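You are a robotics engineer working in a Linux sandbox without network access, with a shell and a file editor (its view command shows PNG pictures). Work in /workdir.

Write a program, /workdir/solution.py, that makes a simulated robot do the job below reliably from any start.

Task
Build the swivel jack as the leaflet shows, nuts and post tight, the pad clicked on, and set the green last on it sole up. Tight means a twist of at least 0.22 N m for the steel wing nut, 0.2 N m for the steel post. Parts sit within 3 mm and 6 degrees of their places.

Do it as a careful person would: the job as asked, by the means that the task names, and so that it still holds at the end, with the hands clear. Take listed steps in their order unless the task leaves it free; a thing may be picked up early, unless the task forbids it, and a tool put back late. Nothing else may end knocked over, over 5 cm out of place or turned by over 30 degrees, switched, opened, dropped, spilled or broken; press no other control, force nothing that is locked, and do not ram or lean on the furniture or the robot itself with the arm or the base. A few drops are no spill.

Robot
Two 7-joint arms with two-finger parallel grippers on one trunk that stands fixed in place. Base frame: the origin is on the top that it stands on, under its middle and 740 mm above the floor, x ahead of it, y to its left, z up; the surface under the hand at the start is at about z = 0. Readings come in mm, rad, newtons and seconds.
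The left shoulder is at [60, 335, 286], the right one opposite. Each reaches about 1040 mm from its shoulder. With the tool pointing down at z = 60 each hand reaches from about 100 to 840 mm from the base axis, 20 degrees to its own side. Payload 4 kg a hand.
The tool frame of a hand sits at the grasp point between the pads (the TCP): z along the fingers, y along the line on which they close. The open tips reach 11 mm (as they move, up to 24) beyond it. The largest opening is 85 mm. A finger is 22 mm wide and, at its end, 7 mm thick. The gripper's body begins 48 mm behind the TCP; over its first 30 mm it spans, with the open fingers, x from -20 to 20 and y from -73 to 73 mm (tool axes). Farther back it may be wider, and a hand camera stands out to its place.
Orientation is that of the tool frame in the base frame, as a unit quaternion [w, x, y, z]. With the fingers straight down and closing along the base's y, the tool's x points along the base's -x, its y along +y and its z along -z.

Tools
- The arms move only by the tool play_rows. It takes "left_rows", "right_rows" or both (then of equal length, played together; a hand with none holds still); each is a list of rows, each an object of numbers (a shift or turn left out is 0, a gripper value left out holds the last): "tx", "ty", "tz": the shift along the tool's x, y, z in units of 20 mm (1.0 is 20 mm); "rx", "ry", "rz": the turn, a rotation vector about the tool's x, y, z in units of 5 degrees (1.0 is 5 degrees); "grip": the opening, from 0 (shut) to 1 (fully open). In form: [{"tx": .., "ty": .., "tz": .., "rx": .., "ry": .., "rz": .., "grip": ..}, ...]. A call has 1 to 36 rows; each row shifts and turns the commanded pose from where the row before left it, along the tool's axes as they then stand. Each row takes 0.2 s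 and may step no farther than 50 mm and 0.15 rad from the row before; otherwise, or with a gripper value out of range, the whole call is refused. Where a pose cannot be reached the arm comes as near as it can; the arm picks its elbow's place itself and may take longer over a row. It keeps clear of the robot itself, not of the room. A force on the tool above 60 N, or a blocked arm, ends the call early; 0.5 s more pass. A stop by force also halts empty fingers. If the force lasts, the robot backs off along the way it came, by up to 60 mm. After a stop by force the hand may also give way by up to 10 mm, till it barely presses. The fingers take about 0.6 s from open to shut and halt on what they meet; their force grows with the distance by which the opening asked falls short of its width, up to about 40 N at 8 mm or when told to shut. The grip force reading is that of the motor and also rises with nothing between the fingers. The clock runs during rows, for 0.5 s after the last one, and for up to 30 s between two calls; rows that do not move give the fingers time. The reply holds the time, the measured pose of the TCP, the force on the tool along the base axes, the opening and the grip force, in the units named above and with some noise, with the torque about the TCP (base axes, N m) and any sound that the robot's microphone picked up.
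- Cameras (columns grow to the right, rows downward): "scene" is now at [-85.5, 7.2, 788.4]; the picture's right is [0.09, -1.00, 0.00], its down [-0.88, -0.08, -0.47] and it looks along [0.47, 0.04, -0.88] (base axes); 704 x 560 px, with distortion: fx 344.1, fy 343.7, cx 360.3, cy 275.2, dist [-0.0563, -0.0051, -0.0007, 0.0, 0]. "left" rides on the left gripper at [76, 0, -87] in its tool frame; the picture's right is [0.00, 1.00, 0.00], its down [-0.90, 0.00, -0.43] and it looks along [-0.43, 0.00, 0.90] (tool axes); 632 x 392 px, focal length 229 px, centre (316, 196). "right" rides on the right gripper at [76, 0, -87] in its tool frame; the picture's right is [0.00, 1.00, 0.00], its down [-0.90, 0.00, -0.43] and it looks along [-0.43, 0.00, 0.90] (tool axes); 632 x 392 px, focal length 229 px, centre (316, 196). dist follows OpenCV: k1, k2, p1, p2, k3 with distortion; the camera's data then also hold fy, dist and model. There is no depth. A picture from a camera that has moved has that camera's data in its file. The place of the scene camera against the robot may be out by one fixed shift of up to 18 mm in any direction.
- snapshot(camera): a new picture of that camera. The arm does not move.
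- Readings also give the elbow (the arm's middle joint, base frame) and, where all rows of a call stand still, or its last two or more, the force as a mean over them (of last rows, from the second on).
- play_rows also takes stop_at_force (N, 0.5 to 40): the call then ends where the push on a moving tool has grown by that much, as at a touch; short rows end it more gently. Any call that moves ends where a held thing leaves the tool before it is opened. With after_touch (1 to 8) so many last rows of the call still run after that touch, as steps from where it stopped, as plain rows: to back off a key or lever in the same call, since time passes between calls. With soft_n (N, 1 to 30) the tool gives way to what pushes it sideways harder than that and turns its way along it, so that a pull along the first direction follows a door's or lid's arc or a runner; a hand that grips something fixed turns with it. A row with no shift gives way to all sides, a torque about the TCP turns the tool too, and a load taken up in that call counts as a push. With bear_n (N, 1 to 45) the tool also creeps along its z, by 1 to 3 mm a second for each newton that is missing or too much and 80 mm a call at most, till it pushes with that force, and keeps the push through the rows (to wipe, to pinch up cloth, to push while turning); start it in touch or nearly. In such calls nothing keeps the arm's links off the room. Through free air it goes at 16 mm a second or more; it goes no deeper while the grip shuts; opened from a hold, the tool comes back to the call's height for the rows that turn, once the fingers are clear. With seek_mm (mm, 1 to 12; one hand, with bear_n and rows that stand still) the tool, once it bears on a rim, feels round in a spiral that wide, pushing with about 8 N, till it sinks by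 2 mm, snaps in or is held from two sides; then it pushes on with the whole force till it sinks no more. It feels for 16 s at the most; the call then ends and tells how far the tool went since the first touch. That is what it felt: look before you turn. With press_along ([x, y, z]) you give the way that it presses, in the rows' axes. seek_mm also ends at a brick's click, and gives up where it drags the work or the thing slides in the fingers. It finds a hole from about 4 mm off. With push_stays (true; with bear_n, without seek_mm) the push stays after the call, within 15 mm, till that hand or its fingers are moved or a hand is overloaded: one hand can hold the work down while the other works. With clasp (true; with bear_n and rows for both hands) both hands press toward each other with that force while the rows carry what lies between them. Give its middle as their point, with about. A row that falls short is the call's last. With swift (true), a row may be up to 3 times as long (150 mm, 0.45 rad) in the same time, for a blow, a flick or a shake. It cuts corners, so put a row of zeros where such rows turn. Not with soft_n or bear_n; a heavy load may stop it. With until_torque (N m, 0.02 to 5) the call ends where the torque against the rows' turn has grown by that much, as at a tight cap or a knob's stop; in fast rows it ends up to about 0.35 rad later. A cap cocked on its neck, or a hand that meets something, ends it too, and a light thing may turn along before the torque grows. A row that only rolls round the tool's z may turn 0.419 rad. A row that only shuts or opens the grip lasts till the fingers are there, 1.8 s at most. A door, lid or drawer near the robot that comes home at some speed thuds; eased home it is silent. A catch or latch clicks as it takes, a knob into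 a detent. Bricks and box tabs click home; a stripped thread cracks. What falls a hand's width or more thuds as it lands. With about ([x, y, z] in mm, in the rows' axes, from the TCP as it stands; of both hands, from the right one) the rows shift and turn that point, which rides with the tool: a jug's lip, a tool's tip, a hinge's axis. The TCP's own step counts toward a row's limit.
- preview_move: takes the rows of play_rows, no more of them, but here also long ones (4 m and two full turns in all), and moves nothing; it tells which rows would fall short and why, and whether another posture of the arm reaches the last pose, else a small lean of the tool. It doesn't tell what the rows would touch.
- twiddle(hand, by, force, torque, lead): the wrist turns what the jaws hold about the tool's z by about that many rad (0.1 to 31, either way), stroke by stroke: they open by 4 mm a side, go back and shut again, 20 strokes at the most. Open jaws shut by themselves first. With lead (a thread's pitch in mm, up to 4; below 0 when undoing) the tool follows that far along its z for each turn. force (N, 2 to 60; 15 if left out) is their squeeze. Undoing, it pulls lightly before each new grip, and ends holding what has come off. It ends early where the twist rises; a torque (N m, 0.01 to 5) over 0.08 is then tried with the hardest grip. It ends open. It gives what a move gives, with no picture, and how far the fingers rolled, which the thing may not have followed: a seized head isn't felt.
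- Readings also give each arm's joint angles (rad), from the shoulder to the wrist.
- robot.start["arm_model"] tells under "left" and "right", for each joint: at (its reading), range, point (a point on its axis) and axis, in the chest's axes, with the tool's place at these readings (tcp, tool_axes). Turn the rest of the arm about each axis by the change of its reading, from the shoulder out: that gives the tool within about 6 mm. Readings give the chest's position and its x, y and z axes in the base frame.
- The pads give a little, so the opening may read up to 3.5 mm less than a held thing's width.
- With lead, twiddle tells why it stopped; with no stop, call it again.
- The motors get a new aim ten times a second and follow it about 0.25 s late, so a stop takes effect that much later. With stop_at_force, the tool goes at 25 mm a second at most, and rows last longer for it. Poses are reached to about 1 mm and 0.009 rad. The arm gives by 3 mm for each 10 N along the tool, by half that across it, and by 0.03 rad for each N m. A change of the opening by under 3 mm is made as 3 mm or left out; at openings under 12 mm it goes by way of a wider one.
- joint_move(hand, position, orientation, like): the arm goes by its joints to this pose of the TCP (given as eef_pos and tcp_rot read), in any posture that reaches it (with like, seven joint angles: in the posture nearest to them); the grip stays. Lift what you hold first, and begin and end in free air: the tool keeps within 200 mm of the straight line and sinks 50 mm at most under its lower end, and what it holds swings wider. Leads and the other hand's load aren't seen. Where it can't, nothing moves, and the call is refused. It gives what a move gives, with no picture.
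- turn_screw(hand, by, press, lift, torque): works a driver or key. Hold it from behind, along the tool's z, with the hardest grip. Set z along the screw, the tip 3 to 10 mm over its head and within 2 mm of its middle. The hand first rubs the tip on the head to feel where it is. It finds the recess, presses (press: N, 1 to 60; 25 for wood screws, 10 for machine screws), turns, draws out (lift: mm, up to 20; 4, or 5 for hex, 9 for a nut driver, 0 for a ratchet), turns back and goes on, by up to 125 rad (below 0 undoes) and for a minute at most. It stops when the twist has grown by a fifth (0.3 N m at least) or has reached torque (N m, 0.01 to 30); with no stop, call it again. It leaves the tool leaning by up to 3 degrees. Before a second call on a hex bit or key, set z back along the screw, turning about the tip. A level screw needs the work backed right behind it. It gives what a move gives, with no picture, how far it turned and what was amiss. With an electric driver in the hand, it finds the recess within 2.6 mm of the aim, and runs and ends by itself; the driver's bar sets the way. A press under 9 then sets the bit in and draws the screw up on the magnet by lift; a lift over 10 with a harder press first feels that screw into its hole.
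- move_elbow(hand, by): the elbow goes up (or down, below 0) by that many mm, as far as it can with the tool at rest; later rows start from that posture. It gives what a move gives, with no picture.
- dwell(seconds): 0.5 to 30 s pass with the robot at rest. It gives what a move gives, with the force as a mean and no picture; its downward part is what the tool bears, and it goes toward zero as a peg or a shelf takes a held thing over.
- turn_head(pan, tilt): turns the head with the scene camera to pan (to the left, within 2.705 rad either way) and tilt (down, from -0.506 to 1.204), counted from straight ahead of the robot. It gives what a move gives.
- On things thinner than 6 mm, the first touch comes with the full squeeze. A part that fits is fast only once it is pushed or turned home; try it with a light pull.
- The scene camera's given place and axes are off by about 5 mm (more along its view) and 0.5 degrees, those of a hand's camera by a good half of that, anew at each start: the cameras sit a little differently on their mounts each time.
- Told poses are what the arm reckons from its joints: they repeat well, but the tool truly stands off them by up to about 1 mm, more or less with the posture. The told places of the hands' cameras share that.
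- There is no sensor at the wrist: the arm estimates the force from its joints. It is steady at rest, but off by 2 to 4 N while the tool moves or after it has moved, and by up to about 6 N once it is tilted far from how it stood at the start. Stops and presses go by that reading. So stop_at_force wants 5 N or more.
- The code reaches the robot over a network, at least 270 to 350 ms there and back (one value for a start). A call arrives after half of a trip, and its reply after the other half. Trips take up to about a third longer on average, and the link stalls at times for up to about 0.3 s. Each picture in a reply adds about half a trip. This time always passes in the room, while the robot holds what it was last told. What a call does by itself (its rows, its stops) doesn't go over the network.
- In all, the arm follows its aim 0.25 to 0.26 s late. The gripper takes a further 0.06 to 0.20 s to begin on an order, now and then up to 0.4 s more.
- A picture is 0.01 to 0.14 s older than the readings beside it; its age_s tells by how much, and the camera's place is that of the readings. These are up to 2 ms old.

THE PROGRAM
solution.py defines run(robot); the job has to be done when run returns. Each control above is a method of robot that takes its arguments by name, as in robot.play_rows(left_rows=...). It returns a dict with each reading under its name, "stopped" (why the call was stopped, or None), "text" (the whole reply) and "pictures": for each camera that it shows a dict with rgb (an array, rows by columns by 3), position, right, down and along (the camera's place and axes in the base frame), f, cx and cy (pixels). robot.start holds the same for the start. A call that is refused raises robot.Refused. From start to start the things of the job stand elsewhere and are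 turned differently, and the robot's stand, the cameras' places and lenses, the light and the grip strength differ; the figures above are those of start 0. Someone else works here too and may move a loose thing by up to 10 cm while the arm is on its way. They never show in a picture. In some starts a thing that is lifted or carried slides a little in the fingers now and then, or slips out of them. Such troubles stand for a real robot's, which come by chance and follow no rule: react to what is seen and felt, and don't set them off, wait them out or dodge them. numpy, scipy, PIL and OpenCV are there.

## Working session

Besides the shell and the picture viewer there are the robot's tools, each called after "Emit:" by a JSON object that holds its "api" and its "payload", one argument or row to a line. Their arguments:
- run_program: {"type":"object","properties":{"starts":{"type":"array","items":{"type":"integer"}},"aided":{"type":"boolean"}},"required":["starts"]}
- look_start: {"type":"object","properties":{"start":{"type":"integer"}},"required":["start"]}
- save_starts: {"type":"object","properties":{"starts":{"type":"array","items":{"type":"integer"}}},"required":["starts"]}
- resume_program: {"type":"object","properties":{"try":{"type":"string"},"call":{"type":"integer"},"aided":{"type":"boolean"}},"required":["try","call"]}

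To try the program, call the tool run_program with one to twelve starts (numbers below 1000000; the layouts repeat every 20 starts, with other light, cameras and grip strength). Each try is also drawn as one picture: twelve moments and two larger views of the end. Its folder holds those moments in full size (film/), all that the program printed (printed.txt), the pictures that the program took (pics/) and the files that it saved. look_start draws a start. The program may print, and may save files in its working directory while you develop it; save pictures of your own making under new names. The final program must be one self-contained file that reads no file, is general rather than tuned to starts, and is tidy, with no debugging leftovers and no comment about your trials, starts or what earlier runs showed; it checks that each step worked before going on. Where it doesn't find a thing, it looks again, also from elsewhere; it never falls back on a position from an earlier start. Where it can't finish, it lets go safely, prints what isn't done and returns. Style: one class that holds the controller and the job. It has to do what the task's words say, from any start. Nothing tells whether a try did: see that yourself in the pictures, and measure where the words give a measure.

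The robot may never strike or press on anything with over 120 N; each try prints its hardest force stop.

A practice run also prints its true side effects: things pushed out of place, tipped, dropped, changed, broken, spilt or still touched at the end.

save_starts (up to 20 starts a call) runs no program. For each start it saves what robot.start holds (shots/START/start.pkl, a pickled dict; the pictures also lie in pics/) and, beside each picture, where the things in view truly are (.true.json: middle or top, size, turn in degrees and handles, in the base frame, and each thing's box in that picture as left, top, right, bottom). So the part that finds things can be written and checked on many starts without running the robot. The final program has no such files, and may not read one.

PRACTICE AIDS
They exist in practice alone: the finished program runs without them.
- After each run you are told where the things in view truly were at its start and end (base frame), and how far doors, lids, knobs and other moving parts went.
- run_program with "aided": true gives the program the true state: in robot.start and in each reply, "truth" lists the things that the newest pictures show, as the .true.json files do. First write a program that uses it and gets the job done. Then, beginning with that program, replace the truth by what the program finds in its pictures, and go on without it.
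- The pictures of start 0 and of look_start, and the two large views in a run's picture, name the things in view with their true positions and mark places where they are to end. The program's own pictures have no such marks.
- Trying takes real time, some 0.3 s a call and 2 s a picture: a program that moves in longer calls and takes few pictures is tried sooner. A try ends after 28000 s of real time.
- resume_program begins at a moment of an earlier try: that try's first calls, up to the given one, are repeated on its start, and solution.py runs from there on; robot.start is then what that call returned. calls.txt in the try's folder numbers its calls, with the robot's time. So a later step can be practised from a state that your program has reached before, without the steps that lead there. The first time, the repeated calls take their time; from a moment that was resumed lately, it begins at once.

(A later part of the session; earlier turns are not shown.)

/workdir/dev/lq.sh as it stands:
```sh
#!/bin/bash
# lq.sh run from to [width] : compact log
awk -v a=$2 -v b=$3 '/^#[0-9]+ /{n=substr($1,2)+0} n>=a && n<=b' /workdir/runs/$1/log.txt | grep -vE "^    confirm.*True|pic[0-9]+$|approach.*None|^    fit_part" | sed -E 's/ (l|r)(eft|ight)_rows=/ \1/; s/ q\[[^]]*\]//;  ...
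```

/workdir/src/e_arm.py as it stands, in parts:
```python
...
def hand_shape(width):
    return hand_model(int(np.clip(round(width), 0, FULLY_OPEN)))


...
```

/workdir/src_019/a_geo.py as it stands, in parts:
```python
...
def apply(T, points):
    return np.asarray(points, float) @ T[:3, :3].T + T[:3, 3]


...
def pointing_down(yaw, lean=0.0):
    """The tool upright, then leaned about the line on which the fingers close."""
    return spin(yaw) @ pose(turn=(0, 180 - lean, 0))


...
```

```bash
cd /workdir; cat src/g_class.py
```

```text
class JackBuilder:
    """The controller for both arms, and the job. A step that cannot be done raises RuntimeError."""

    def __init__(self, robot):
        self.robot, self.reading = robot, robot.start
        self.mount = {camera: np.eye(4) for camera in (*HANDS, "scene")}
        self.wood = {}
        self.fixtures = [(TRUNK, np.eye(4))]
        self.bed, self.things = None, []
        self.held = dict.fromkeys(HANDS)
        self.aimed = {hand: self.tool(hand) for hand in HANDS}
        self.shunned, self.snapped = [], False

    # ------------------------------------------------------------ readings and moves

    def tool(self, hand):
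        turn = Rotation.from_quat(np.roll(self.reading[hand + "_tcp_rot"], -1))
        return pose(self.reading[hand + "_eef_pos"], turn.as_matrix())

    def width(self, hand):
        return self.reading[hand + "_gripper_width"]

    def force(self, hand):
        return np.array(self.reading[hand + "_wrist_force"])

    def call(self, control, **arguments):
        """Runs a control of the robot; returns why it was stopped or refused, if it was."""
        try:
            self.reading = getattr(self.robot, control)(**arguments)
        except self.robot.Refused as refusal:
            return f"refused: {refusal}"
        if "hand" in arguments:
            self.aimed[arguments["hand"]] = self.tool(arguments["hand"])
        self.snapped |= "snap" in str(self.reading.get("heard"))
        return self.reading["stopped"]

    def follow(self, hand, way, opening=None, **options):
        """Moves the tool through the poses and keeps track of the commanded one, on which rows build."""
        for first in range(0, len(way), 36):
            leg = [self.aimed[hand], *way[first:first + 36]]
            rows = rows_through(leg)
            if opening is not None:
                rows[0]["grip"] = float(np.clip(opening / FULLY_OPEN, 0, 1))
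            stopped = self.call("play_rows", **{hand + "_rows": rows}, **options)
            stopped = stopped or "out of reach" in self.reading["text"] and "out of reach"
            now = self.tool(hand)
            if stopped and "on the row's line" in stopped:
                self.aimed[hand] = min((T for A, B in zip(leg, leg[1:]) for T in between(A, B, 0.2, 0.5)),
                                       key=lambda T: sum(gap(T, now)))
            elif "bear_n" in options and not stopped:
                drawn = now if "seek_mm" in options else leg[-1]
                self.aimed[hand] = shifted(drawn, ((now - drawn)[2, 3] - GIVE * self.force(hand)[2]) * UP)
            elif stopped or max(gap(leg[-1], now)) > 25:
                self.aimed[hand] = now
            else:
                free = not options and max(gap(leg[0], leg[-1])) > 8
                self.aimed[hand] = part_way(leg[-1], now, 0.4 * free)
            if stopped:
                return stopped
        return None

    def glide(self, hand, goal, step=20.0, **options):
        return self.follow(hand, between(self.aimed[hand], goal, step), **options)

    def rise(self, hand, by, step=20.0):
        return self.glide(hand, shifted(self.aimed[hand], by * UP), step)

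    def set_opening(self, hand, width):
        self.follow(hand, [self.aimed[hand]], width)

    def obstacles(self, *but):
        return self.fixtures + [(thing.shape, thing.T) for thing in self.things
                                if thing.hand is None and not any(thing is other for other in but)]

    def room(self, hand, T, enough):
        """The clearance of the hand, with what it holds, if it stood at T."""
        others, thing, other = self.obstacles(), self.held[hand], partner(hand)
        others.append((hand_shape(self.width(other)), self.tool(other)))
        if self.held[other]:
            others.append((self.held[other].shape, self.tool(other) @ self.held[other].in_hand))
        least = clearance(hand_shape(self.width(hand)), T, others, enough)
        return min(least, clearance(thing.shape, T @ thing.in_hand, others, enough)) if thing else least

    def routes(self, hand, goal):
        """Clear ways to the goal, the lowest first."""
        start, heavy = self.aimed[hand], self.held[hand] and self.held[hand].shape.radius > 100
        at_ends = min(self.room(hand, T, 30) for T in (start, goal))
        at_ends = min(at_ends - 1, 0.7 * at_ends)
        heights = 0, *max(start[2, 3], goal[2, 3]) + np.array([0, 35, 70, 120, 180, 250])
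        for erect, height, detour in product((True, False), heights, (0, 130)):
            way = course(hand, start, goal, height, detour, (25.0, 5.0) if heavy else (45.0, 8.0), erect)
            if all(strain_at(hand, T) < np.inf and self.room(hand, T, 21) >= min(20, at_ends + min(
                    np.linalg.norm((T - end)[:2, 3]) for end in (start, goal)) / 8) for T in way[1:]):
                yield way

    def in_reach(self, hand, way):
        """Whether the arm, from its present posture, follows the whole way."""
        stride = -(-len(way) // 36)
        rows = rows_through([*way[:-1:stride], way[-1]])
        try:
            return "every row is in reach" in self.robot.preview_move(**{hand + "_rows": rows})["text"]
        except self.robot.Refused:
            return False

    def go(self, hand, goal, then=(), opening=None):
        for way in islice(self.routes(hand, goal), 3):
            if self.in_reach(hand, [*way, goal, *then]):
                return not self.follow(hand, way[1:] or way, opening) and max(gap(self.tool(hand), goal)) < 5
        return False

    def travel(self, hand, goal, then=(), opening=None):
        """Goes through free air to the goal, in a posture that also reaches the poses `then`."""
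        self.untwist(hand, 2.3)
        self.raise_elbow(hand)
        return (self.go(hand, goal, then, opening) or self.unroll(hand) and self.go(hand, goal, then, opening)
                or self.untwist(hand, 1.4) and self.go(hand, goal, then, opening))

    def unroll(self, hand):
        """Turns a wrist that is near the end of its roll back toward the middle."""
        roll = self.reading[hand + "_joint angles"][6] * (1 if hand == "left" else -1)
        way = rolled(self.aimed[hand], -75 * np.sign(roll), 15)
        return abs(roll) > 2.2 and all(self.room(hand, T, 11) > 10 for T in way) and not self.follow(hand, way)

    def raise_elbow(self, hand, beyond=80):
        """Lifts an elbow that has swung far to the side."""
        way = unit(wrist_of(self.tool(hand)) - SHOULDERS[hand])
        elbow = self.reading[hand + "_elbow"] - SHOULDERS[hand]
        out = elbow - elbow @ way * way
        sunk = np.linalg.norm(out) * np.hypot(*way[:2]) - out[2]
        if sunk > beyond:
            self.call("move_elbow", hand=hand, by=float(sunk))

    def untwist(self, hand, beyond):
        """Brings an arm whose shoulder or wrist is wound up beyond that angle back into its plain posture.

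        The joints are moved where the upper arm is nearly upright and the wrist nearly straight.
        """
        joints = self.reading[hand + "_joint angles"]
        if max(abs(joints[0]), abs(joints[2]), abs(joints[4]) + 0.7 * (joints[5] < 0)) < beyond:
            return False
        T = parked(hand, 550, 330, -42)
        joints, strain = postures(hand, T)
        return (self.go(hand, T) or self.go(hand, parked(hand))) and not self.call(
            "joint_move", hand=hand, position=T[:3, 3].tolist(), like=joints[strain.argmin()].tolist(),
            orientation=np.roll(Rotation.from_matrix(T[:3, :3]).as_quat(), 1).tolist())

    def park(self, hand):
        if gap(self.tool(hand), parked(hand))[0] > 30 and self.travel(hand, parked(hand)):
            if self.untwist(hand, 1.8):
                self.go(hand, parked(hand))
            self.raise_elbow(hand, 30)

    def make_way(self, hand):
        self.park(partner(hand))

    # ------------------------------------------------------------ looking

    def view_of(self, camera, picture):
        rgb, centre = np.ascontiguousarray(picture["rgb"]), np.array([picture["cx"], picture["cy"]]) - 0.5
        axes = np.column_stack([picture["right"], picture["down"], picture["along"]])
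        told = pose(picture["position"], Rotation.from_matrix(axes).as_matrix())
        if "dist" in picture:
            lens = np.array([[picture["f"], 0, centre[0]], [0, picture["f"], centre[1]], [0, 0, 1]])
            rgb = cv2.undistort(rgb, lens, np.array(picture["dist"], float))
        view = Record(told=told, T=told @ self.mount[camera], f=picture["f"], centre=centre, chroma=chroma(rgb),
                      tones=cv2.GaussianBlur(np.sqrt(rgb.astype(np.float32) / 255), (0, 0), 0.6))
        fingers = np.zeros(rgb.shape[:2], np.uint8)
        if camera in HANDS:
            paint(fingers, hand_shape(self.width(camera)).in_view, self.tool(camera), view, value=1)
        view.free = cv2.dilate(fingers, np.ones((5, 5), np.uint8)) == 0
        if camera not in self.wood:
            self.wood[camera] = wood_tint(view)
        view.colours = colours_of(view.chroma - self.wood[camera])
        return view

    def look(self, camera):
        return self.view_of(camera, self.robot.snapshot(camera=camera)["pictures"][camera])

    def look_at(self, hand, point, yaws=None, distance=270.0, leans=(-20, 0, -35, 15)):
        """A view of the point from one of these sides, or None if the hand gets to none."""
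        now = yaw_between(pointing_down(0), self.tool(hand))
        options = []
        for (i, yaw), (k, lean) in product(enumerate(yaws or now + np.array([0, 30, -30, 60, -60, 100, -100, 180])),
                                           enumerate(leans)):
            T = viewing(point, yaw, lean, distance)
            options.append((strain_at(hand, T) + 0.3 * i + 0.3 * k + 9 * (abs(winding(hand, T)) > 155), T))
        options = [T for cost, T in sorted(options, key=lambda option: option[0])
                   if cost < np.inf and self.room(hand, T, 25) >= 25]
        for T in options[:3]:
            if self.travel(hand, T, opening=None if self.held[hand] else FULLY_OPEN):
                return self.look(hand)
        return None

    def pinpoint(self, hand, shape, T, view, others):
        """The shape's pose near T in this view, and the camera's own share in it.

        That share turns with the hand, so a second view after a quarter turn tells it from the true place.
        """
        start, first, slack = self.aimed[hand], self.tool(hand), (2, 2, 0.01, 0.01, 0.01, 0.01)
        T = fit(shape, T, [view], slack, (4, 3, 2, 2), others())
        sides = [twisted(start, 0, turn * UP, T[:3, 3]) for turn in (90, -90)]
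        if not any(self.go(hand, side) for side in sorted(sides, key=lambda side: abs(winding(hand, side)))):
            return T, np.zeros(3)
        second = fit(shape, T, [self.look(hand)], slack, (4, 3, 2, 2), others())
        turn = spin(yaw_between(first, self.tool(hand)))[:2, :2]
        share = np.r_[np.linalg.solve(np.eye(2) - turn, (T - second)[:2, 3]), 0]
        self.go(hand, start)
        return T, share * (np.linalg.norm(share) < 3.5)

    def floor_under(self, points, margin=0.0, sunk=False):
        """The height of the bench, the board or whatever else bears at each point."""
        level = np.zeros(len(points))
        plates = [(thing.shape, thing.T) for thing in self.things if thing.built and thing.name in PLATES]
        for shape, T in plates + self.fixtures[1:3 if sunk else 4]:
            piece = shape.solids[0]
            local = apply(inverse(T), points) * (1, 1, 0) + piece.corners.mean(0) * UP
            level = np.maximum(level, (distance_to(piece, local) < margin) * (T[2, 3] + piece.corners[:, 2].max()))
        return level

    def settled(self, shape, T):
        """T lowered or raised until the shape rests on what is under it."""
        points = apply(T, shape.skin)
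        in_holder = shape is KINDS["brass pin"] and tilt_of(T) < 10
        return shifted(T, (self.floor_under(points, -1.0, in_holder) - points[:, 2]).max() * UP)

    def likeness(self, shape, T, views, others):
        """How well colour and edges in the views speak for the shape at T, from 0 to 1."""
        colour = [colour_match(shape, T, view, evidence_of(view, shape.colour, others), 1)[0] for view in views]
        return np.mean(colour) * edge_support(shape, T, views, others) if views else 0.0

    def showing(self, shape, T, views, others, count=3):
        """The nearest of the views that show most of the shape."""
        points = apply(T, shape.skin[::7])
        scored = [(np.linalg.norm(view.T[:3, 3] - T[:3, 3]) / share ** 2, view) for view in views
                  for share in [unhidden(view, points, others).mean()] if share > 0.45]
        return [view for _, view in sorted(scored, key=lambda pair: pair[0])[:count]]

    def measure(self, shape, T, views, others, thorough=False):
        """The likeness and the pose of a loose part near T: flat on its floor, or else leaning."""
        flat, others = T, in_the_way(shape, T, views, others)
        for reaches in ((6, 4), (3, 2, 2)):
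            flat = self.settled(shape, self.levelled(shape, flat))
            flat = fit(shape, flat, views, (9, 9, 0.1, 0.1, 0.1, 20), reaches, others)
        found = [(1.1 * self.likeness(shape, flat, views, others), flat)]
        if len(views) > 1:
            starts = [T]
            if thorough:
                starts += [self.settled(shape, twisted(flat, 0, spin(way)[:3, 0] * lean * 25 / max(25, shape.radius / 2),
                                                       apply(flat, shape.middle)))
                           for way in range(0, 360, 90) for lean in (28, 58)]
            for start in starts:
                leaning = fit(shape, start, views, (9, 9, 6, 20, 20, 20), (7, 5, 4, 3, 2, 2), others)
                resting = self.settled(shape, leaning)
                if gap(resting, leaning)[0] < 3.5 and gap(self.levelled(shape, leaning), leaning)[1] > 4:
                    found.append((self.likeness(shape, leaning, views, others), resting))
        return max(found, key=lambda pair: pair[0])

    @staticmethod
    def levelled(shape, T):
        """T tipped into the nearest way in which the shape rests on a flat floor."""
        ups = [T[:3, :3] @ pose(turn=rest)[2, :3] for rest in shape.rests]
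        if not shape.period:
            across = unit(UP - T[2, 2] * T[:3, 2])
            ups = [pose(turn=rest)[2, 2] * T[:3, 2] + abs(pose(turn=rest)[2, 0]) * across for rest in shape.rests]
        elif shape.period == 180:
            ups += [T[:3, :3] @ (pose(turn=rest)[2, :3] * (-1, -1, 1)) for rest in shape.rests]
        return twisted(T, 0, tip_over(max(ups, key=lambda up: up[2]), UP), apply(T, shape.middle))

    def guesses(self, shape, view, evidence, pixel):
        """The likeliest resting poses of the shape over a patch of its colour."""
        found = []
        for rest in shape.rests:
            span = shape.period if rest == UPRIGHT else 180 if shape.reversible else 360
            for yaw in range(0, max(span, 1), 20 if shape.radius < 40 else 10):
                T = spin(yaw) @ pose(turn=rest)
                body = shape.solids[0].corners.mean(0)
                for _ in range(2):
                    centre = apply(T, body)
                    T = self.settled(shape, shifted(T, on_level(view, pixel, centre[2]) - centre))
                centre = apply(T, body)
                at, depth = project(view, centre)
                score, shift = colour_match(shape, T, view, evidence, int(min(shape.radius, 30) * view.f / depth))
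                found.append((score, shifted(T, on_level(view, at + shift, centre[2]) - centre)))
        return [T for score, T in sorted(found, key=lambda pair: -pair[0])[:2] if score > 0.3]

    def candidates(self, names, views, others):
        """Likely poses of parts of one colour, best first, as (likeness in one view, name, pose)."""
        patches, tried, found = [], [], []
        for view in views:
            evidence = evidence_of(view, KINDS[names[0]].colour, others)
            for pixel, area in blobs(view, evidence):
                at = on_level(view, pixel, 20)
                if 50 < area < 30000 and (np.abs(at[:2] - (300, 110)) < (360, 640)).all():
                    patches.append((np.linalg.norm(at - view.T[:3, 3]) / area ** 0.25, at, area, pixel, view, evidence))
        for _, at, area, pixel, view, evidence in sorted(patches, key=lambda patch: patch[0]):
            if sum(np.linalg.norm(at - earlier) < 25 for earlier in tried) < 2:
                tried.append(at)
                for name in dict.fromkeys(names):
                    shape = KINDS[name]
                    for T in self.guesses(shape, view, evidence, pixel) if 0.1 < area / shape.radius ** 2 < 7 else ():
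                        T = fit(shape, T, [view], (9, 9, 0.1, 0.1, 0.1, 20), (5, 3, 2))
                        score = colour_match(shape, T, view, evidence, 1)[0] * edge_support(shape, T, [view], others)
                        found.append((score, name, T))
        return sorted(found, key=lambda entry: -entry[0])

    def spot(self, names, views):
        """Adds the named parts to the known things wherever the views show them."""
        for colour in (GREEN, TEAL, RED, GOLD, GREY):
            wanted, others, patches = [name for name in names if KINDS[name].colour == colour], self.obstacles(), []
            for score, name, T in self.candidates(wanted, views, others) if wanted else ():
                shape, at = KINDS[name], apply(T, KINDS[name].middle)
                rivals = [patch for patch in patches if np.linalg.norm(patch.at - at) < 20 + shape.radius / 3]
                seen = self.showing(shape, T, views, others) if score > shape.least / 3 else []
                if seen and len(rivals) < 3 and not any(patch.score > max(0.4, 1.5 * score) for patch in rivals):
                    score, T = self.measure(shape, T, seen, others)
                    patches.append(Record(name=name, shape=shape, T=T, at=at, views=seen, score=score))
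            for patch in sorted(patches, key=lambda patch: -patch.score):
                taken = any(distance_to(piece, apply(inverse(thing.T), patch.at)) < 5 for thing in self.things
                            if thing.hand is None and not thing.built for piece in thing.shape.solids)
                if patch.name in wanted and patch.score > patch.shape.least / 3 and not taken:
                    if patch.score < 0.35:
                        patch.score, patch.T = self.measure(patch.shape, patch.T, patch.views, others, True)
                    if patch.score > patch.shape.least:
                        wanted.remove(patch.name)
                        self.things = [thing for thing in self.things if thing.name != patch.name or thing.score]
                        self.things.append(Record(**vars(patch), hand=None, built=False))

    def missing(self):
        known = [thing.name for thing in self.things if thing.score]
        return [name for name in KINDS for _ in range(1 + (name in PAIRS) - known.count(name))]

    def find_bed(self, view):
        """The bed's pose from the patch of its size and colour, or None."""
        evidence, found = evidence_of(view, GREY, ()), [(0.12, None)]
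        for pixel, area in blobs(view, evidence):
            if 15000 < area < 70000:
                turns = [shifted(spin(yaw), on_level(view, pixel, BED_LEVEL + 10) - 10 * UP) for yaw in range(0, 180, 10)]
                T = max(turns, key=lambda T: colour_match(BED, T, view, evidence)[0])
                for end in (0, 180):
                    T = fit(BED, T @ spin(end), [view], (30, 30, 0.1, 0.1, 0.1, 10), (12, 8, 5, 3, 2))
                    label = project(view, apply(T, [(x, -58, 10) for x in range(50, 112, 4)]))[0]
                    shine = cv2.remap(view.tones, *label.T[:, None].astype(np.float32), cv2.INTER_LINEAR).mean()
                    found.append((self.likeness(BED, T, [view], ()) + 0.2 * (shine - 0.7), T))
        return max(found, key=lambda pair: pair[0])[1]

    def set_out(self, T):
        """Lays out the bed and what stands around it."""
        self.bed = Record(name="bed", shape=BED, T=T, score=1.0, hand=None, built=True)
        self.things = [self.bed]
        board = shifted(T, (BOARD_TOP - BED_LEVEL) * UP)
        self.fixtures = [(TRUNK, np.eye(4))] + [(shape, board) for shape in (BOARD, RACK, HOLDER, LEAFLET, FLANNEL)]
```

```bash
cd /workdir; sed -n 1,60p src/e_arm.py; cat src/d_find.py; cat src/k_build.py | sed -n 70,125p
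```

```text
# ---------------------------------------------------------------- the arms and hands

SHOULDERS = {"left": np.array([60.0, 335.0, 286.0]), "right": np.array([60.0, -335.0, 286.0])}
UPPER_ARM, FOREARM, WRIST = 420.8, 314.4, 309.5
JOINT_RANGE = np.array([[-3.05, -2.19, -3.05, 0.04, -3.05, -2.04, -3.05], [3.05, 2.19, 3.05, 2.53, 3.05, 2.04, 3.05]])
CAMERA = np.array([76.0, 0.0, -87.0])
FULLY_OPEN = 85.0
GIVE = 0.3  # mm per newton along the tool
LEANS = [0] + [side * lean for lean in (12, 24, 36, 43, 50, 66, 78, 90, 102, 114, 130) for side in (1, -1)]


def partner(hand):
    return "right" if hand == "left" else "left"


def finger_tip(width):
    """How far the tips reach beyond the TCP at this opening."""
    return np.sqrt(57.15 ** 2 - (width / 2 - 5.8) ** 2) - 32.8


@lru_cache(maxsize=None)
def hand_model(width):
    half, tip, knuckle = width / 2, finger_tip(width), 65 + width / 8.5
    finger = [(half, tip), (half + 7, tip), (half + 13, tip - 30), (half, tip - 38)]
    links = [(half + 3, tip - 38), (half + 16, tip - 28), (half + 35, tip - 40), (knuckle, -57), (knuckle, -85),
             (12, -85), (12, -60)]
    pieces = [[(x, side * y, z) for y, z in outline for x in (-thick, thick)]
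              for outline, thick in ((finger, 11), (links, 20)) for side in (-1, 1)]
    pieces += [np.vstack([box((-20, 20), (-42, 42), (-47,)), turned((42, -66), (42, -160), sides=12)]),
               turned((50, -160), (50, -360), sides=12), box((44, 102), (-19, 19), (-130, -72)),
               box((-60, -30), (-28, 28), (-118, -68)), box((30, 85), (-49, 49), (-162, -124))]
    shape = model([(GREY, piece) for piece in pieces], step=9)
    shape.in_view = Record(solids=shape.solids[:5], corners=shape.corners)
    return shape


def hand_shape(width):
    return hand_model(int(np.clip(round(width), 0, FULLY_OPEN)))


def wrist_of(T):
    return T[:3, 3] - WRIST * T[:3, 2]


def euler_pairs(M):
    """Both z-y-z angle triples of each rotation."""
    a, c = np.arctan2(M[:, 1, 2], M[:, 0, 2]), np.arctan2(M[:, 2, 1], -M[:, 2, 0])
    b = np.arccos(np.clip(M[:, 2, 2], -1, 1))
    both = np.stack([np.c_[a, b, c], np.c_[a + np.pi, -b, c + np.pi]], 1)
    return (both + np.pi) % (2 * np.pi) - np.pi


def postures(hand, T):
    """Joint angles that put the tool at T, each with a strain that grows toward limits and a low elbow."""
    span = wrist_of(T) - SHOULDERS[hand]
    length = np.linalg.norm(span)
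    if not 252 < length < UPPER_ARM + FOREARM - 12:
        return np.zeros((1, 7)), np.array([np.inf])
    way, swivel = span / length, np.radians(np.arange(-60.0, 61, 15))[:, None]
    along = (UPPER_ARM ** 2 - FOREARM ** 2 + length ** 2) / (2 * length)
# ---------------------------------------------------------------- finding things by colour

def chroma(rgb):
    tones = np.log(cv2.GaussianBlur(rgb.astype(np.float32), (0, 0), 0.7) + 6)
    return tones[..., ::2] - tones[..., 1:2]


def wood_tint(view):
    """The colour cast of the bench top, which fills most of a view from above."""
    rows, columns = np.nonzero(view.free[::4, ::4])
    spots = on_level(view, 4 * np.c_[columns, rows], 0)
    bench = (np.abs(spots[:, :2] - (300, 100)) < (220, 500)).all(1)
    tints = view.chroma[::4, ::4][rows[bench], columns[bench]]
    warmth = tints[:, 0] - tints[:, 1]
    return np.median(tints[warmth > np.percentile(warmth, 40)], axis=0)


def colours_of(tints):
    """The colour of each pixel, from its tint against the wood's."""
    red, blue = np.moveaxis(tints, -1, 0)
    return np.select([(red < -0.4) & (red + blue < -0.6), red < -0.27, (blue < -0.27) & (red < 0.3),
                      (red > 0.25) & (blue > -0.1 - red / 5), blue - 0.6 * red > 0.21],
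                     [GREEN, TEAL, GOLD, RED, GREY], WOOD).astype(np.uint8)


def fill(canvas, pixels, value):
    outline = cv2.convexHull((np.clip(pixels, -2e4, 2e4) * 16).astype(np.int32))
    cv2.fillConvexPoly(canvas, outline, value, shift=4)


def paint(canvas, shape, T, view, corner=(0, 0), value=None):
    """Draws the shape's pieces from the back to the front, each in its colour or all in one value."""
    pieces = [(apply(T, piece.corners), piece.colour) for piece in shape.solids]
    for points, colour in sorted(pieces, key=lambda piece: -piece[0].mean(0) @ view.T[:3, 2]):
        depth = (points - view.T[:3, 3]) @ view.T[:3, 2] - 30
        ahead = depth > 0
        share = depth[ahead, None] / (depth[ahead, None] - depth[~ahead])
        cut = points[ahead, None] + share[..., None] * (points[~ahead] - points[ahead, None])
        if ahead.any():
            pixels = project(view, np.vstack([points[ahead], cut.reshape(-1, 3)]))[0]
            fill(canvas, pixels - corner, colour if value is None else value)


def colour_match(shape, T, view, evidence, reach=0):
    """How well the shape's outline fits the evidence of its colour, and the best shift in pixels."""
    corners = apply(T, shape.corners)
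    pixels = project(view, corners)[0]
    corner, size = np.floor(pixels.min(0)) - 5, np.ceil(np.ptp(pixels, axis=0)).astype(int) + 11
    if size.max() > 700:
        return 0.0, np.zeros(2)
    drawn = np.zeros(size[::-1], np.uint8)
    paint(drawn, shape, T, view, corner)
    inside, covered = (drawn == shape.colour).astype(np.float32), (drawn > 0).astype(np.uint8)
    if shape.colour == GREY:  # steel mirrors the wood except where it faces up
        top = np.full(size[::-1], 0.15, np.float32)
        fill(top, pixels[corners[:, 2] > corners[:, 2].max() - 9 * np.sin(np.radians(tilt_of(T))) - 1] - corner, 1)
        inside *= top
    for x, y, radius, low, high in shape.holes:
        z = high if T[2, 2] > 0 else low
        if z is not None:
            fill(inside, project(view, apply(T, turned((radius, z), x=x, y=y, sides=12)))[0] - corner, 0)
    around = cv2.dilate(covered, np.ones((7, 7), np.uint8)) > covered
    stencil = (inside / max(inside.sum(), 1) - around / max(around.sum(), 1)).astype(np.float32)
    window = cv2.warpAffine(evidence, np.c_[np.eye(2), reach - corner], tuple(size + 2 * reach),
                            flags=cv2.INTER_NEAREST, borderValue=0.3)
    _, best, _, at = cv2.minMaxLoc(cv2.matchTemplate(window, stencil, cv2.TM_CCORR))
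    return max(best, 0.0), np.array(at, float) - reach


def evidence_of(view, colour, others):
    """1 where the view shows the colour, 0 where not, and a little where other things are in the way."""
    covered = (~view.free).astype(np.uint8)
    for shape, T in others:
        if shape.solids[0].colour != WOOD:
            paint(covered, shape, T, view, value=1)
    covered = cv2.dilate(covered, np.ones((3, 3), np.uint8)) > 0
    return np.where(covered, 0.3, view.colours == colour).astype(np.float32)


def blobs(view, evidence):
    """Patches of the colour, as their pixel and their area in mm2 on the bench."""
    mask = cv2.morphologyEx((evidence > 0.5).astype(np.uint8), cv2.MORPH_OPEN, np.ones((2, 2), np.uint8))
    _, _, stats, centres = cv2.connectedComponentsWithStats(cv2.dilate(mask, np.ones((3, 3), np.uint8)))
    depth = project(view, on_level(view, centres[1:], 20))[1]
    return zip(centres[1:], stats[1:, cv2.CC_STAT_AREA] * (depth / view.f) ** 2)


    def rests_on_jack(self, last, hand, T):
        """Looks whether the last has stayed as it was set. It is not touched again once it has been let go."""
        view = self.look_at(hand, apply(T, last.shape.middle), distance=300) or self.look(hand)
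        last.T = fit(last.shape, T, [view], (3, 3, 1.5, 1.5, 1.5, 3), (8, 6, 4, 3, 2))
        if max(gap(last.T, T)) > 6 or self.likeness(last.shape, last.T, [view], ()) < last.shape.least:
            raise RuntimeError("the last was not seen to sit on the jack")
        last.built, last.on_bed = True, inverse(self.bed.T) @ last.T
        return True

    def set_last(self, place):
        near = None
        for _ in range(3):
            thing, plan = self.fetch("last", self.meeting_place(), near)
            seat = self.hand_over(plan, place)
            if seat is not None and self.deliver(partner(plan.hand), seat, place):
                return thing
            near = apply(thing.T, thing.shape.middle)
        raise RuntimeError("the last could not be set on the jack")

    def build(self):
        """The leaflet's steps, in its order."""
        self.survey()
        bed, screwed = self.bed, dict(slant=1, sweep=180, drop=7.5, fine=True, fix=self.screw_on)
        self.fit_part("index block", self.place_on(bed, INDEX, 0, 10, 12, keyed=180))
        foot = self.fit_part("spindle foot", self.place_on(bed, SPINDLE, 0, 10, 24, keyed=180))
        studs = [self.thread_tip(bed, SPINDLE, y, STUD_TOP) for y in (-STUD, STUD)]
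        for stud in studs:
            self.fit_part("washer", self.place_on(stud, 0, 0, 20, 13, drop=10.7, fine=True, fix=self.start_in))
        for stud in studs:
            self.fit_part("wing nut", self.place_on(stud, 0, 0, 24, 9, **screwed))
        self.fit_part("bearing ring", self.place_on(foot, 0, 0, 28, 39))
        arm = self.fit_part("swivel arm", self.place_on(foot, 0, 0, 36, 31, keyed=360))
        self.fit_part("collar", self.place_on(foot, 0, 0, 50, 17))
        self.fit_part("index pin", self.place_on(arm, INDEX - SPINDLE, 0, 20, 30, drop=20, fix=self.start_in,
                                                 finish=self.lock_arm))
        post = self.fit_part("post", self.place_on(self.thread_tip(foot, 0, 0, SPINDLE_TOP), 0, 0, 58, 8, **screwed))
        pin = self.fit_part("brass pin", self.place_on(post, 0, 0, 72, 14, fine=True))
        for name, z in (("sleeve", 50), ("spacer", 108), ("spacer", 118), ("saddle", 128)):
            saddle = self.fit_part(name, self.place_on(arm, ROD - SPINDLE, 0, z, 138 - z))
        self.fit_part("pad", self.place_on(saddle, 0, 0, 144, 6, fine=True, finish=self.click_on))
        sole_up = pose((-LAST_HOLE, 0, LAST_HEIGHT), (180, 0, 0))
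        self.set_last(self.place_on(pin, 0, 0, 86, 28, sole_up, keyed=360, tries=10, sight=self.sight_last,
                                    fix=self.ease_on, finish=self.rests_on_jack))

    def work(self):
        """Does the job as far as it can, says what is left of it, and clears the hands."""
        try:
            self.build()
            print("The jack is built and the last sits on it." + " The pad was pressed but not heard to snap." * (not self.snapped))
        except Exception as trouble:
            built = [thing.name for thing in self.things if thing.built]
            left = [name for name in KINDS if built.count(name) < 1 + (name in PAIRS)]
            print(f"Stopped because {trouble}. Not fitted: {', '.join(left)}.")
        for hand in HANDS:
            self.put_down(hand)
            self.park(hand)
```

```bash
cd /workdir; python3 dev/nutlog.py 017_start2[5-9] | cut -c1-150; cat > /tmp/t.py <<'E'
exec(open('/workdir/dev/dw.py').read())
for s in (57,66,70,72,75,78):
    for sg in (1,-1):
        T=pointing_down(0,sg*s); H=hand_shape(47); z=[apply(T,p.corners)[:,2].min() for p in H.solids]
        print(s*sg,np.round(z,0))
E
python3 /tmp/t.py; sed -n 60,110p src/e_arm.py
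```

```text
== 017_start25
#130 l lean90 slant0 open56 z34.7 [z20 t90 y149] held  w36.8 turn 0.2 [z20 t90 y149] set z38.3 -> [z23 t0 y70]
#155 r lean0 slant0 open56 z40.2 [z23 t0 y70] held  w37.6 turn 1.0 [z23 t0 y70] screw True
#257 r lean24 slant24 open56 z37.2 [z11 t0 y-150] held  w37.9 turn -1.1 [z11 t0 y-150] set z48.7 -> [z23 t0 y-149]
#277 r lean0 slant0 open56 z40.2 [z23 t0 y-149] held  w37.9 turn -0.4 [z23 t0 y-149] screw True
== 017_start26
#127 l lean90 slant0 open56 z34.8 [z20 t90 y-58] TAKEFAIL
#152 r lean0 slant0 open56 z40.3 [z23 t0 y-59] held  w37.6 turn -0.8 [z23 t0 y-59] screw True
#291 r lean90 slant0 open56 z22.8 [z9 t90 y-46] held  w38.0 turn -1.1 [z9 t90 y-46] set z37.3 -> [z23 t0 y-58]
#313 l lean0 slant0 open56 z40.3 [z23 t0 y-58] held  w37.6 turn 0.2 [z23 t0 y-58] screw True
== 017_start27
#166 l lean90 slant0 open56 z34.7 [z20 t90 y36] TAKEFAIL
#174 l lean90 slant0 open56 z22.8 [z8 t90 y-112] TAKEFAIL
#233 r lean0 slant0 open56 z46.6 [z23 t0 y-117] held  w37.9 turn -0.5 [z23 t0 y-117] screw False
#331 l lean0 slant0 open56 z28.3 [z11 t0 y161] held  w37.9 turn -1.9 [z11 t0 y161] screw False putdown
#360 l lean0 slant0 open56 z40.2 [z23 t0 y135] held  w37.7 turn -1.0 [z23 t0 y135] screw False putdown
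#389 l lean0 slant0 open56 z40.2 [z23 t0 y135] held  w37.7 turn -0.4 [z23 t0 y135] screw False putdown
#418 l lean0 slant0 open56 z40.2 [z23 t0 y135] held  w37.7 turn -0.5 [z23 t0 y135] screw False putdown
== 017_start28
#117 l lean90 slant0 open56 z34.7 [z20 t90 y-175] TAKEFAIL
#179 r lean12 slant12 open56 z40.0 [z23 t0 y100] held  w38.0 turn 0.0 [z23 t1 y100] set z39.7 -> [z23 t0 y90]
#199 r lean0 slant0 open56 z40.2 [z23 t0 y90] held  w38.0 turn -0.4 [z23 t1 y90] screw True
== 017_start29
57 [-21. -21. -13. -13.  -0.  44. -46.  62.  -4.]
-57 [-21. -21. -13. -13.  -0.  44.  76. -13.  93.]
66 [-19. -19. -16. -16. -12.  18. -64.  55. -27.]
-66 [-19. -19. -16. -16. -12.  18.  69. -27.  78.]
70 [-18. -18. -17. -17. -18.   7. -71.  51. -37.]
-70 [-18. -18. -17. -17. -18.   7.  66. -33.  71.]
72 [-17. -17. -17. -17. -21.   1. -75.  50. -43.]
-72 [-17. -17. -17. -17. -21.   1.  64. -36.  67.]
75 [-16. -16. -18. -18. -24.  -8. -80.  47. -50.]
-75 [-16. -16. -18. -18. -24.  -8.  61. -40.  61.]
78 [-15. -15. -18. -18. -28. -17. -85.  43. -57.]
-78 [-15. -15. -18. -18. -28. -17.  58. -45.  55.]
    along = (UPPER_ARM ** 2 - FOREARM ** 2 + length ** 2) / (2 * length)
    high = unit(UP - way * way[2])
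    out = np.cos(swivel) * high + np.sin(swivel) * np.cross(way, high)
    elbow = way * along + np.sqrt(UPPER_ARM ** 2 - along ** 2) * out
    upper, fore, hinge = elbow / UPPER_ARM, (span - elbow) / FOREARM, np.cross(out, way)
    first, second = (np.stack([np.cross(hinge, link), hinge, link], -1) for link in (upper, fore))
    joints = np.zeros((len(swivel), 2, 2, 7))
    joints[..., :3] = euler_pairs(first)[:, :, None]
    joints[..., 3] = np.arccos(upper[0] @ fore[0])
    joints[..., 4:] = euler_pairs(second.transpose(0, 2, 1) @ (T[:3, :3] * (-1, -1, 1)))[:, None]
    side = 1 if hand == "left" else -1
    joints = joints.reshape(-1, 7) * (-side, 1, side, 1, side, 1, side)
    room = np.minimum(joints - JOINT_RANGE[0], JOINT_RANGE[1] - joints)
    strain = (10 * np.maximum(0, 0.5 - room - 0.25 * np.eye(7)[3]) ** 2).sum(1) + np.repeat(swivel ** 2, 4)
    strain += 2 * np.maximum(0, np.abs(joints[:, [2, 4]]) - 1.4).sum(1) + max(0, length - 620) / 70
    return joints, np.where(room.min(1) > 0.03, strain, np.inf)


def strain_at(hand, *poses):
    return max(postures(hand, T)[1].min() for T in poses)


def wrapped(angle):
    return (angle + 180) % 360 - 180


def yaw_between(A, B):
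    """The turn about the vertical that brings A nearest to B."""
    R = B[:3, :3] @ A[:3, :3].T
    return np.degrees(np.arctan2(R[1, 0] - R[0, 1], R[0, 0] + R[1, 1]))


def bearing(hand, T):
    return heading(wrist_of(T) - SHOULDERS[hand])


def winding(hand, T):
    """About how far the wrist is rolled from the middle of its range, where the camera faces outward."""
    return wrapped(yaw_between(pointing_down(180), T) - bearing(hand, T))


def overwound(hand, T):
    return max(0, abs(winding(hand, T)) - 140) / 15


def between(A, B, step=45.0, turn_step=8.0, yaw=None, count=None):
    """Poses from A (left out) to B on a straight line, turning by `yaw` about the vertical on the way."""
    yaw = yaw_between(A, B) if yaw is None else yaw
    rest, shift = turn_between(spin(yaw) @ A, B), B[:3, 3] - A[:3, 3]
    count = count or max(1, np.ceil(max(np.linalg.norm(shift) / step, (abs(yaw) + np.linalg.norm(rest)) / turn_step)))
    return [pose(A[:3, 3] + t * shift, (spin(t * yaw) @ A @ pose(turn=t * rest))[:3, :3])
```

```bash
cd /workdir; dev/lq.sh 019_start31 108 136 200; for r in 30 32 33 36 37 38 39; do grep -B3 "take <wing.*False" runs/019_start$r/log.txt | grep -oE " w[0-9.]+ g" | tr -d 'g\n'; echo; done
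```

```text
 refit_bed [-0. 0.2 -0. ] yaw0.02 sup0.49 True
 refit washer [0.6 0.1 -0. ] sup0.54
 seated <washer [304.5 282.8 34. -0.3] s0.52> left [303.9 282.5 34.1 -0.3] -> True 
===== fit_part washer done at call 108 t 180.3
#110 t187 l13 p[239.0,-19.3,102.1] F[0.2,-1.9,-0.7] Mz0.05 w85.1 
 approach <wing nut [235.5 -3.6 20.3 89.4 -13.4 16.4] s0.34> . -> <plan left c4.6 at[236.1 -19.8 37.7] lean78 slant12 open56> 
#113 t192 l12 sf=9 p[238.3,-19.1,47.5] F[0.1,-2.6,0.6] Mz0.14 w26.1 
#114 t193 l1 p[238.3,-19.1,47.5] F[0.0,-2.5,0.5] Mz0.15 w56.1 
 level_wings <wing nut [235.5 -3.6 20.3 89.4 -13.4 16.4] s0.34> <plan left c4.6 at[237.9 -19.7 37.7] lean78 slant12 open56> -> None 
#115 t194 l3 sf=9 p[238.6,-19.1,37.5] F[-1.1,-3.5,1.0] Mz0.14 w56.1 
#116 t196 l1 p[239.0,-18.6,38.7] F[-0.1,-2.5,2.9] Mz0.11 w15.5 
#117 t197 l1 p[238.8,-18.6,36.9] F[-0.3,-3.2,0.4] Mz0.18 w56.8 
 shun left [237.9 -19.7 37.7 -123.1 119. 12.9] -> None 
#118 t199 l3 p[238.6,-18.7,98.6] F[0.6,-2.4,-1.7] Mz-0.01 w56.8 
 take -> False 
#120 t206 l17 p[212.9,41.4,102.0] F[0.1,-3.1,-0.2] Mz-0.02 w85.1 
 approach <wing nut [200.8 29.7 20.3 23.5 101. 87.9] s0.33> . -> <plan left c4.9 at[212.3 41.2 37.7] lean78 slant12 open56> 
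#123 t210 l12 sf=9 p[212.6,40.4,47.0] F[0.8,-1.4,0.7] Mz0.15 w25.7 
#124 t211 l1 p[212.7,40.6,47.1] F[0.8,-1.6,0.5] Mz0.15 w55.4 
 level_wings <wing nut [200.8 29.7 20.3 23.5 101. 87.9] s0.33> <plan left c4.9 at[213.6 39.9 37.7] lean78 slant12 open56> -> None 
#125 t213 l3 sf=9 p[213.3,39.5,37.4] F[1.4,-1.9,0.8] Mz0.01 w55.4 
#126 t215 l1 p[213.3,39.4,37.5] F[1.5,-2.0,0.8] Mz-0.02 w38.0 
 held wing nut w38.0 in_hand [0.3 0.1 17.9] seems [2.7 -0.2 -1.7] turn -9.3
#128 t217 l3 p[212.9,39.9,77.5] F[1.2,-1.5,-0.6] Mz0.02 w38.0 
 take -> True 
#130 t223 l26 p[356.1,42.6,71.3] F[2.3,-2.7,-0.5] Mz-0.45 w38.0 
#131 t224 l3 p[355.6,43.0,41.1] F[2.9,-2.6,1.2] Mz-0.4 w38.0 
#132 t226 l6 sf=6 p[356.3,43.2,36.1] F[2.9,-1.9,1.4] Mz-0.39 w38.0 
 lower h=1.0 of 4 off(tool) [0.7 -0.4]
 set_down left . [355.9 43.1 35.1 94.8 -94.8 48.4] -> True 
#133 t228 l1 p[356.4,43.3,36.1] F[2.8,-1.8,1.6] Mz-0.38 w46.9 
#134 t229 l3 p[356.5,43.7,78.0] F[3.1,-2.4,-0.6] Mz-0.45 w46.9 
#135 t233 move_elbow hand=left by=119.84952629361126 p[356.0,43.4,78.1] F[3.7,-1.5,-0.8] Mz-0.59 w46.9 
 w56.0  w56.0  w56.0  w56.0 
 w55.9  w55.9  w56.4  w56.4 
 w56.4  w56.4  w55.9  w55.9  w55.6  w55.6 
 w56.0  w56.0  w56.0  w56.0  w56.0  w56.0 
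 w56.4  w56.4  w56.4  w56.4  w56.4  w56.4 
 w55.9  w55.9  w55.9  w56.4  w55.9  w55.9  w56.4  w56.4 
 w56.0  w56.0  w56.0  w56.0  w56.0  w56.0 
```

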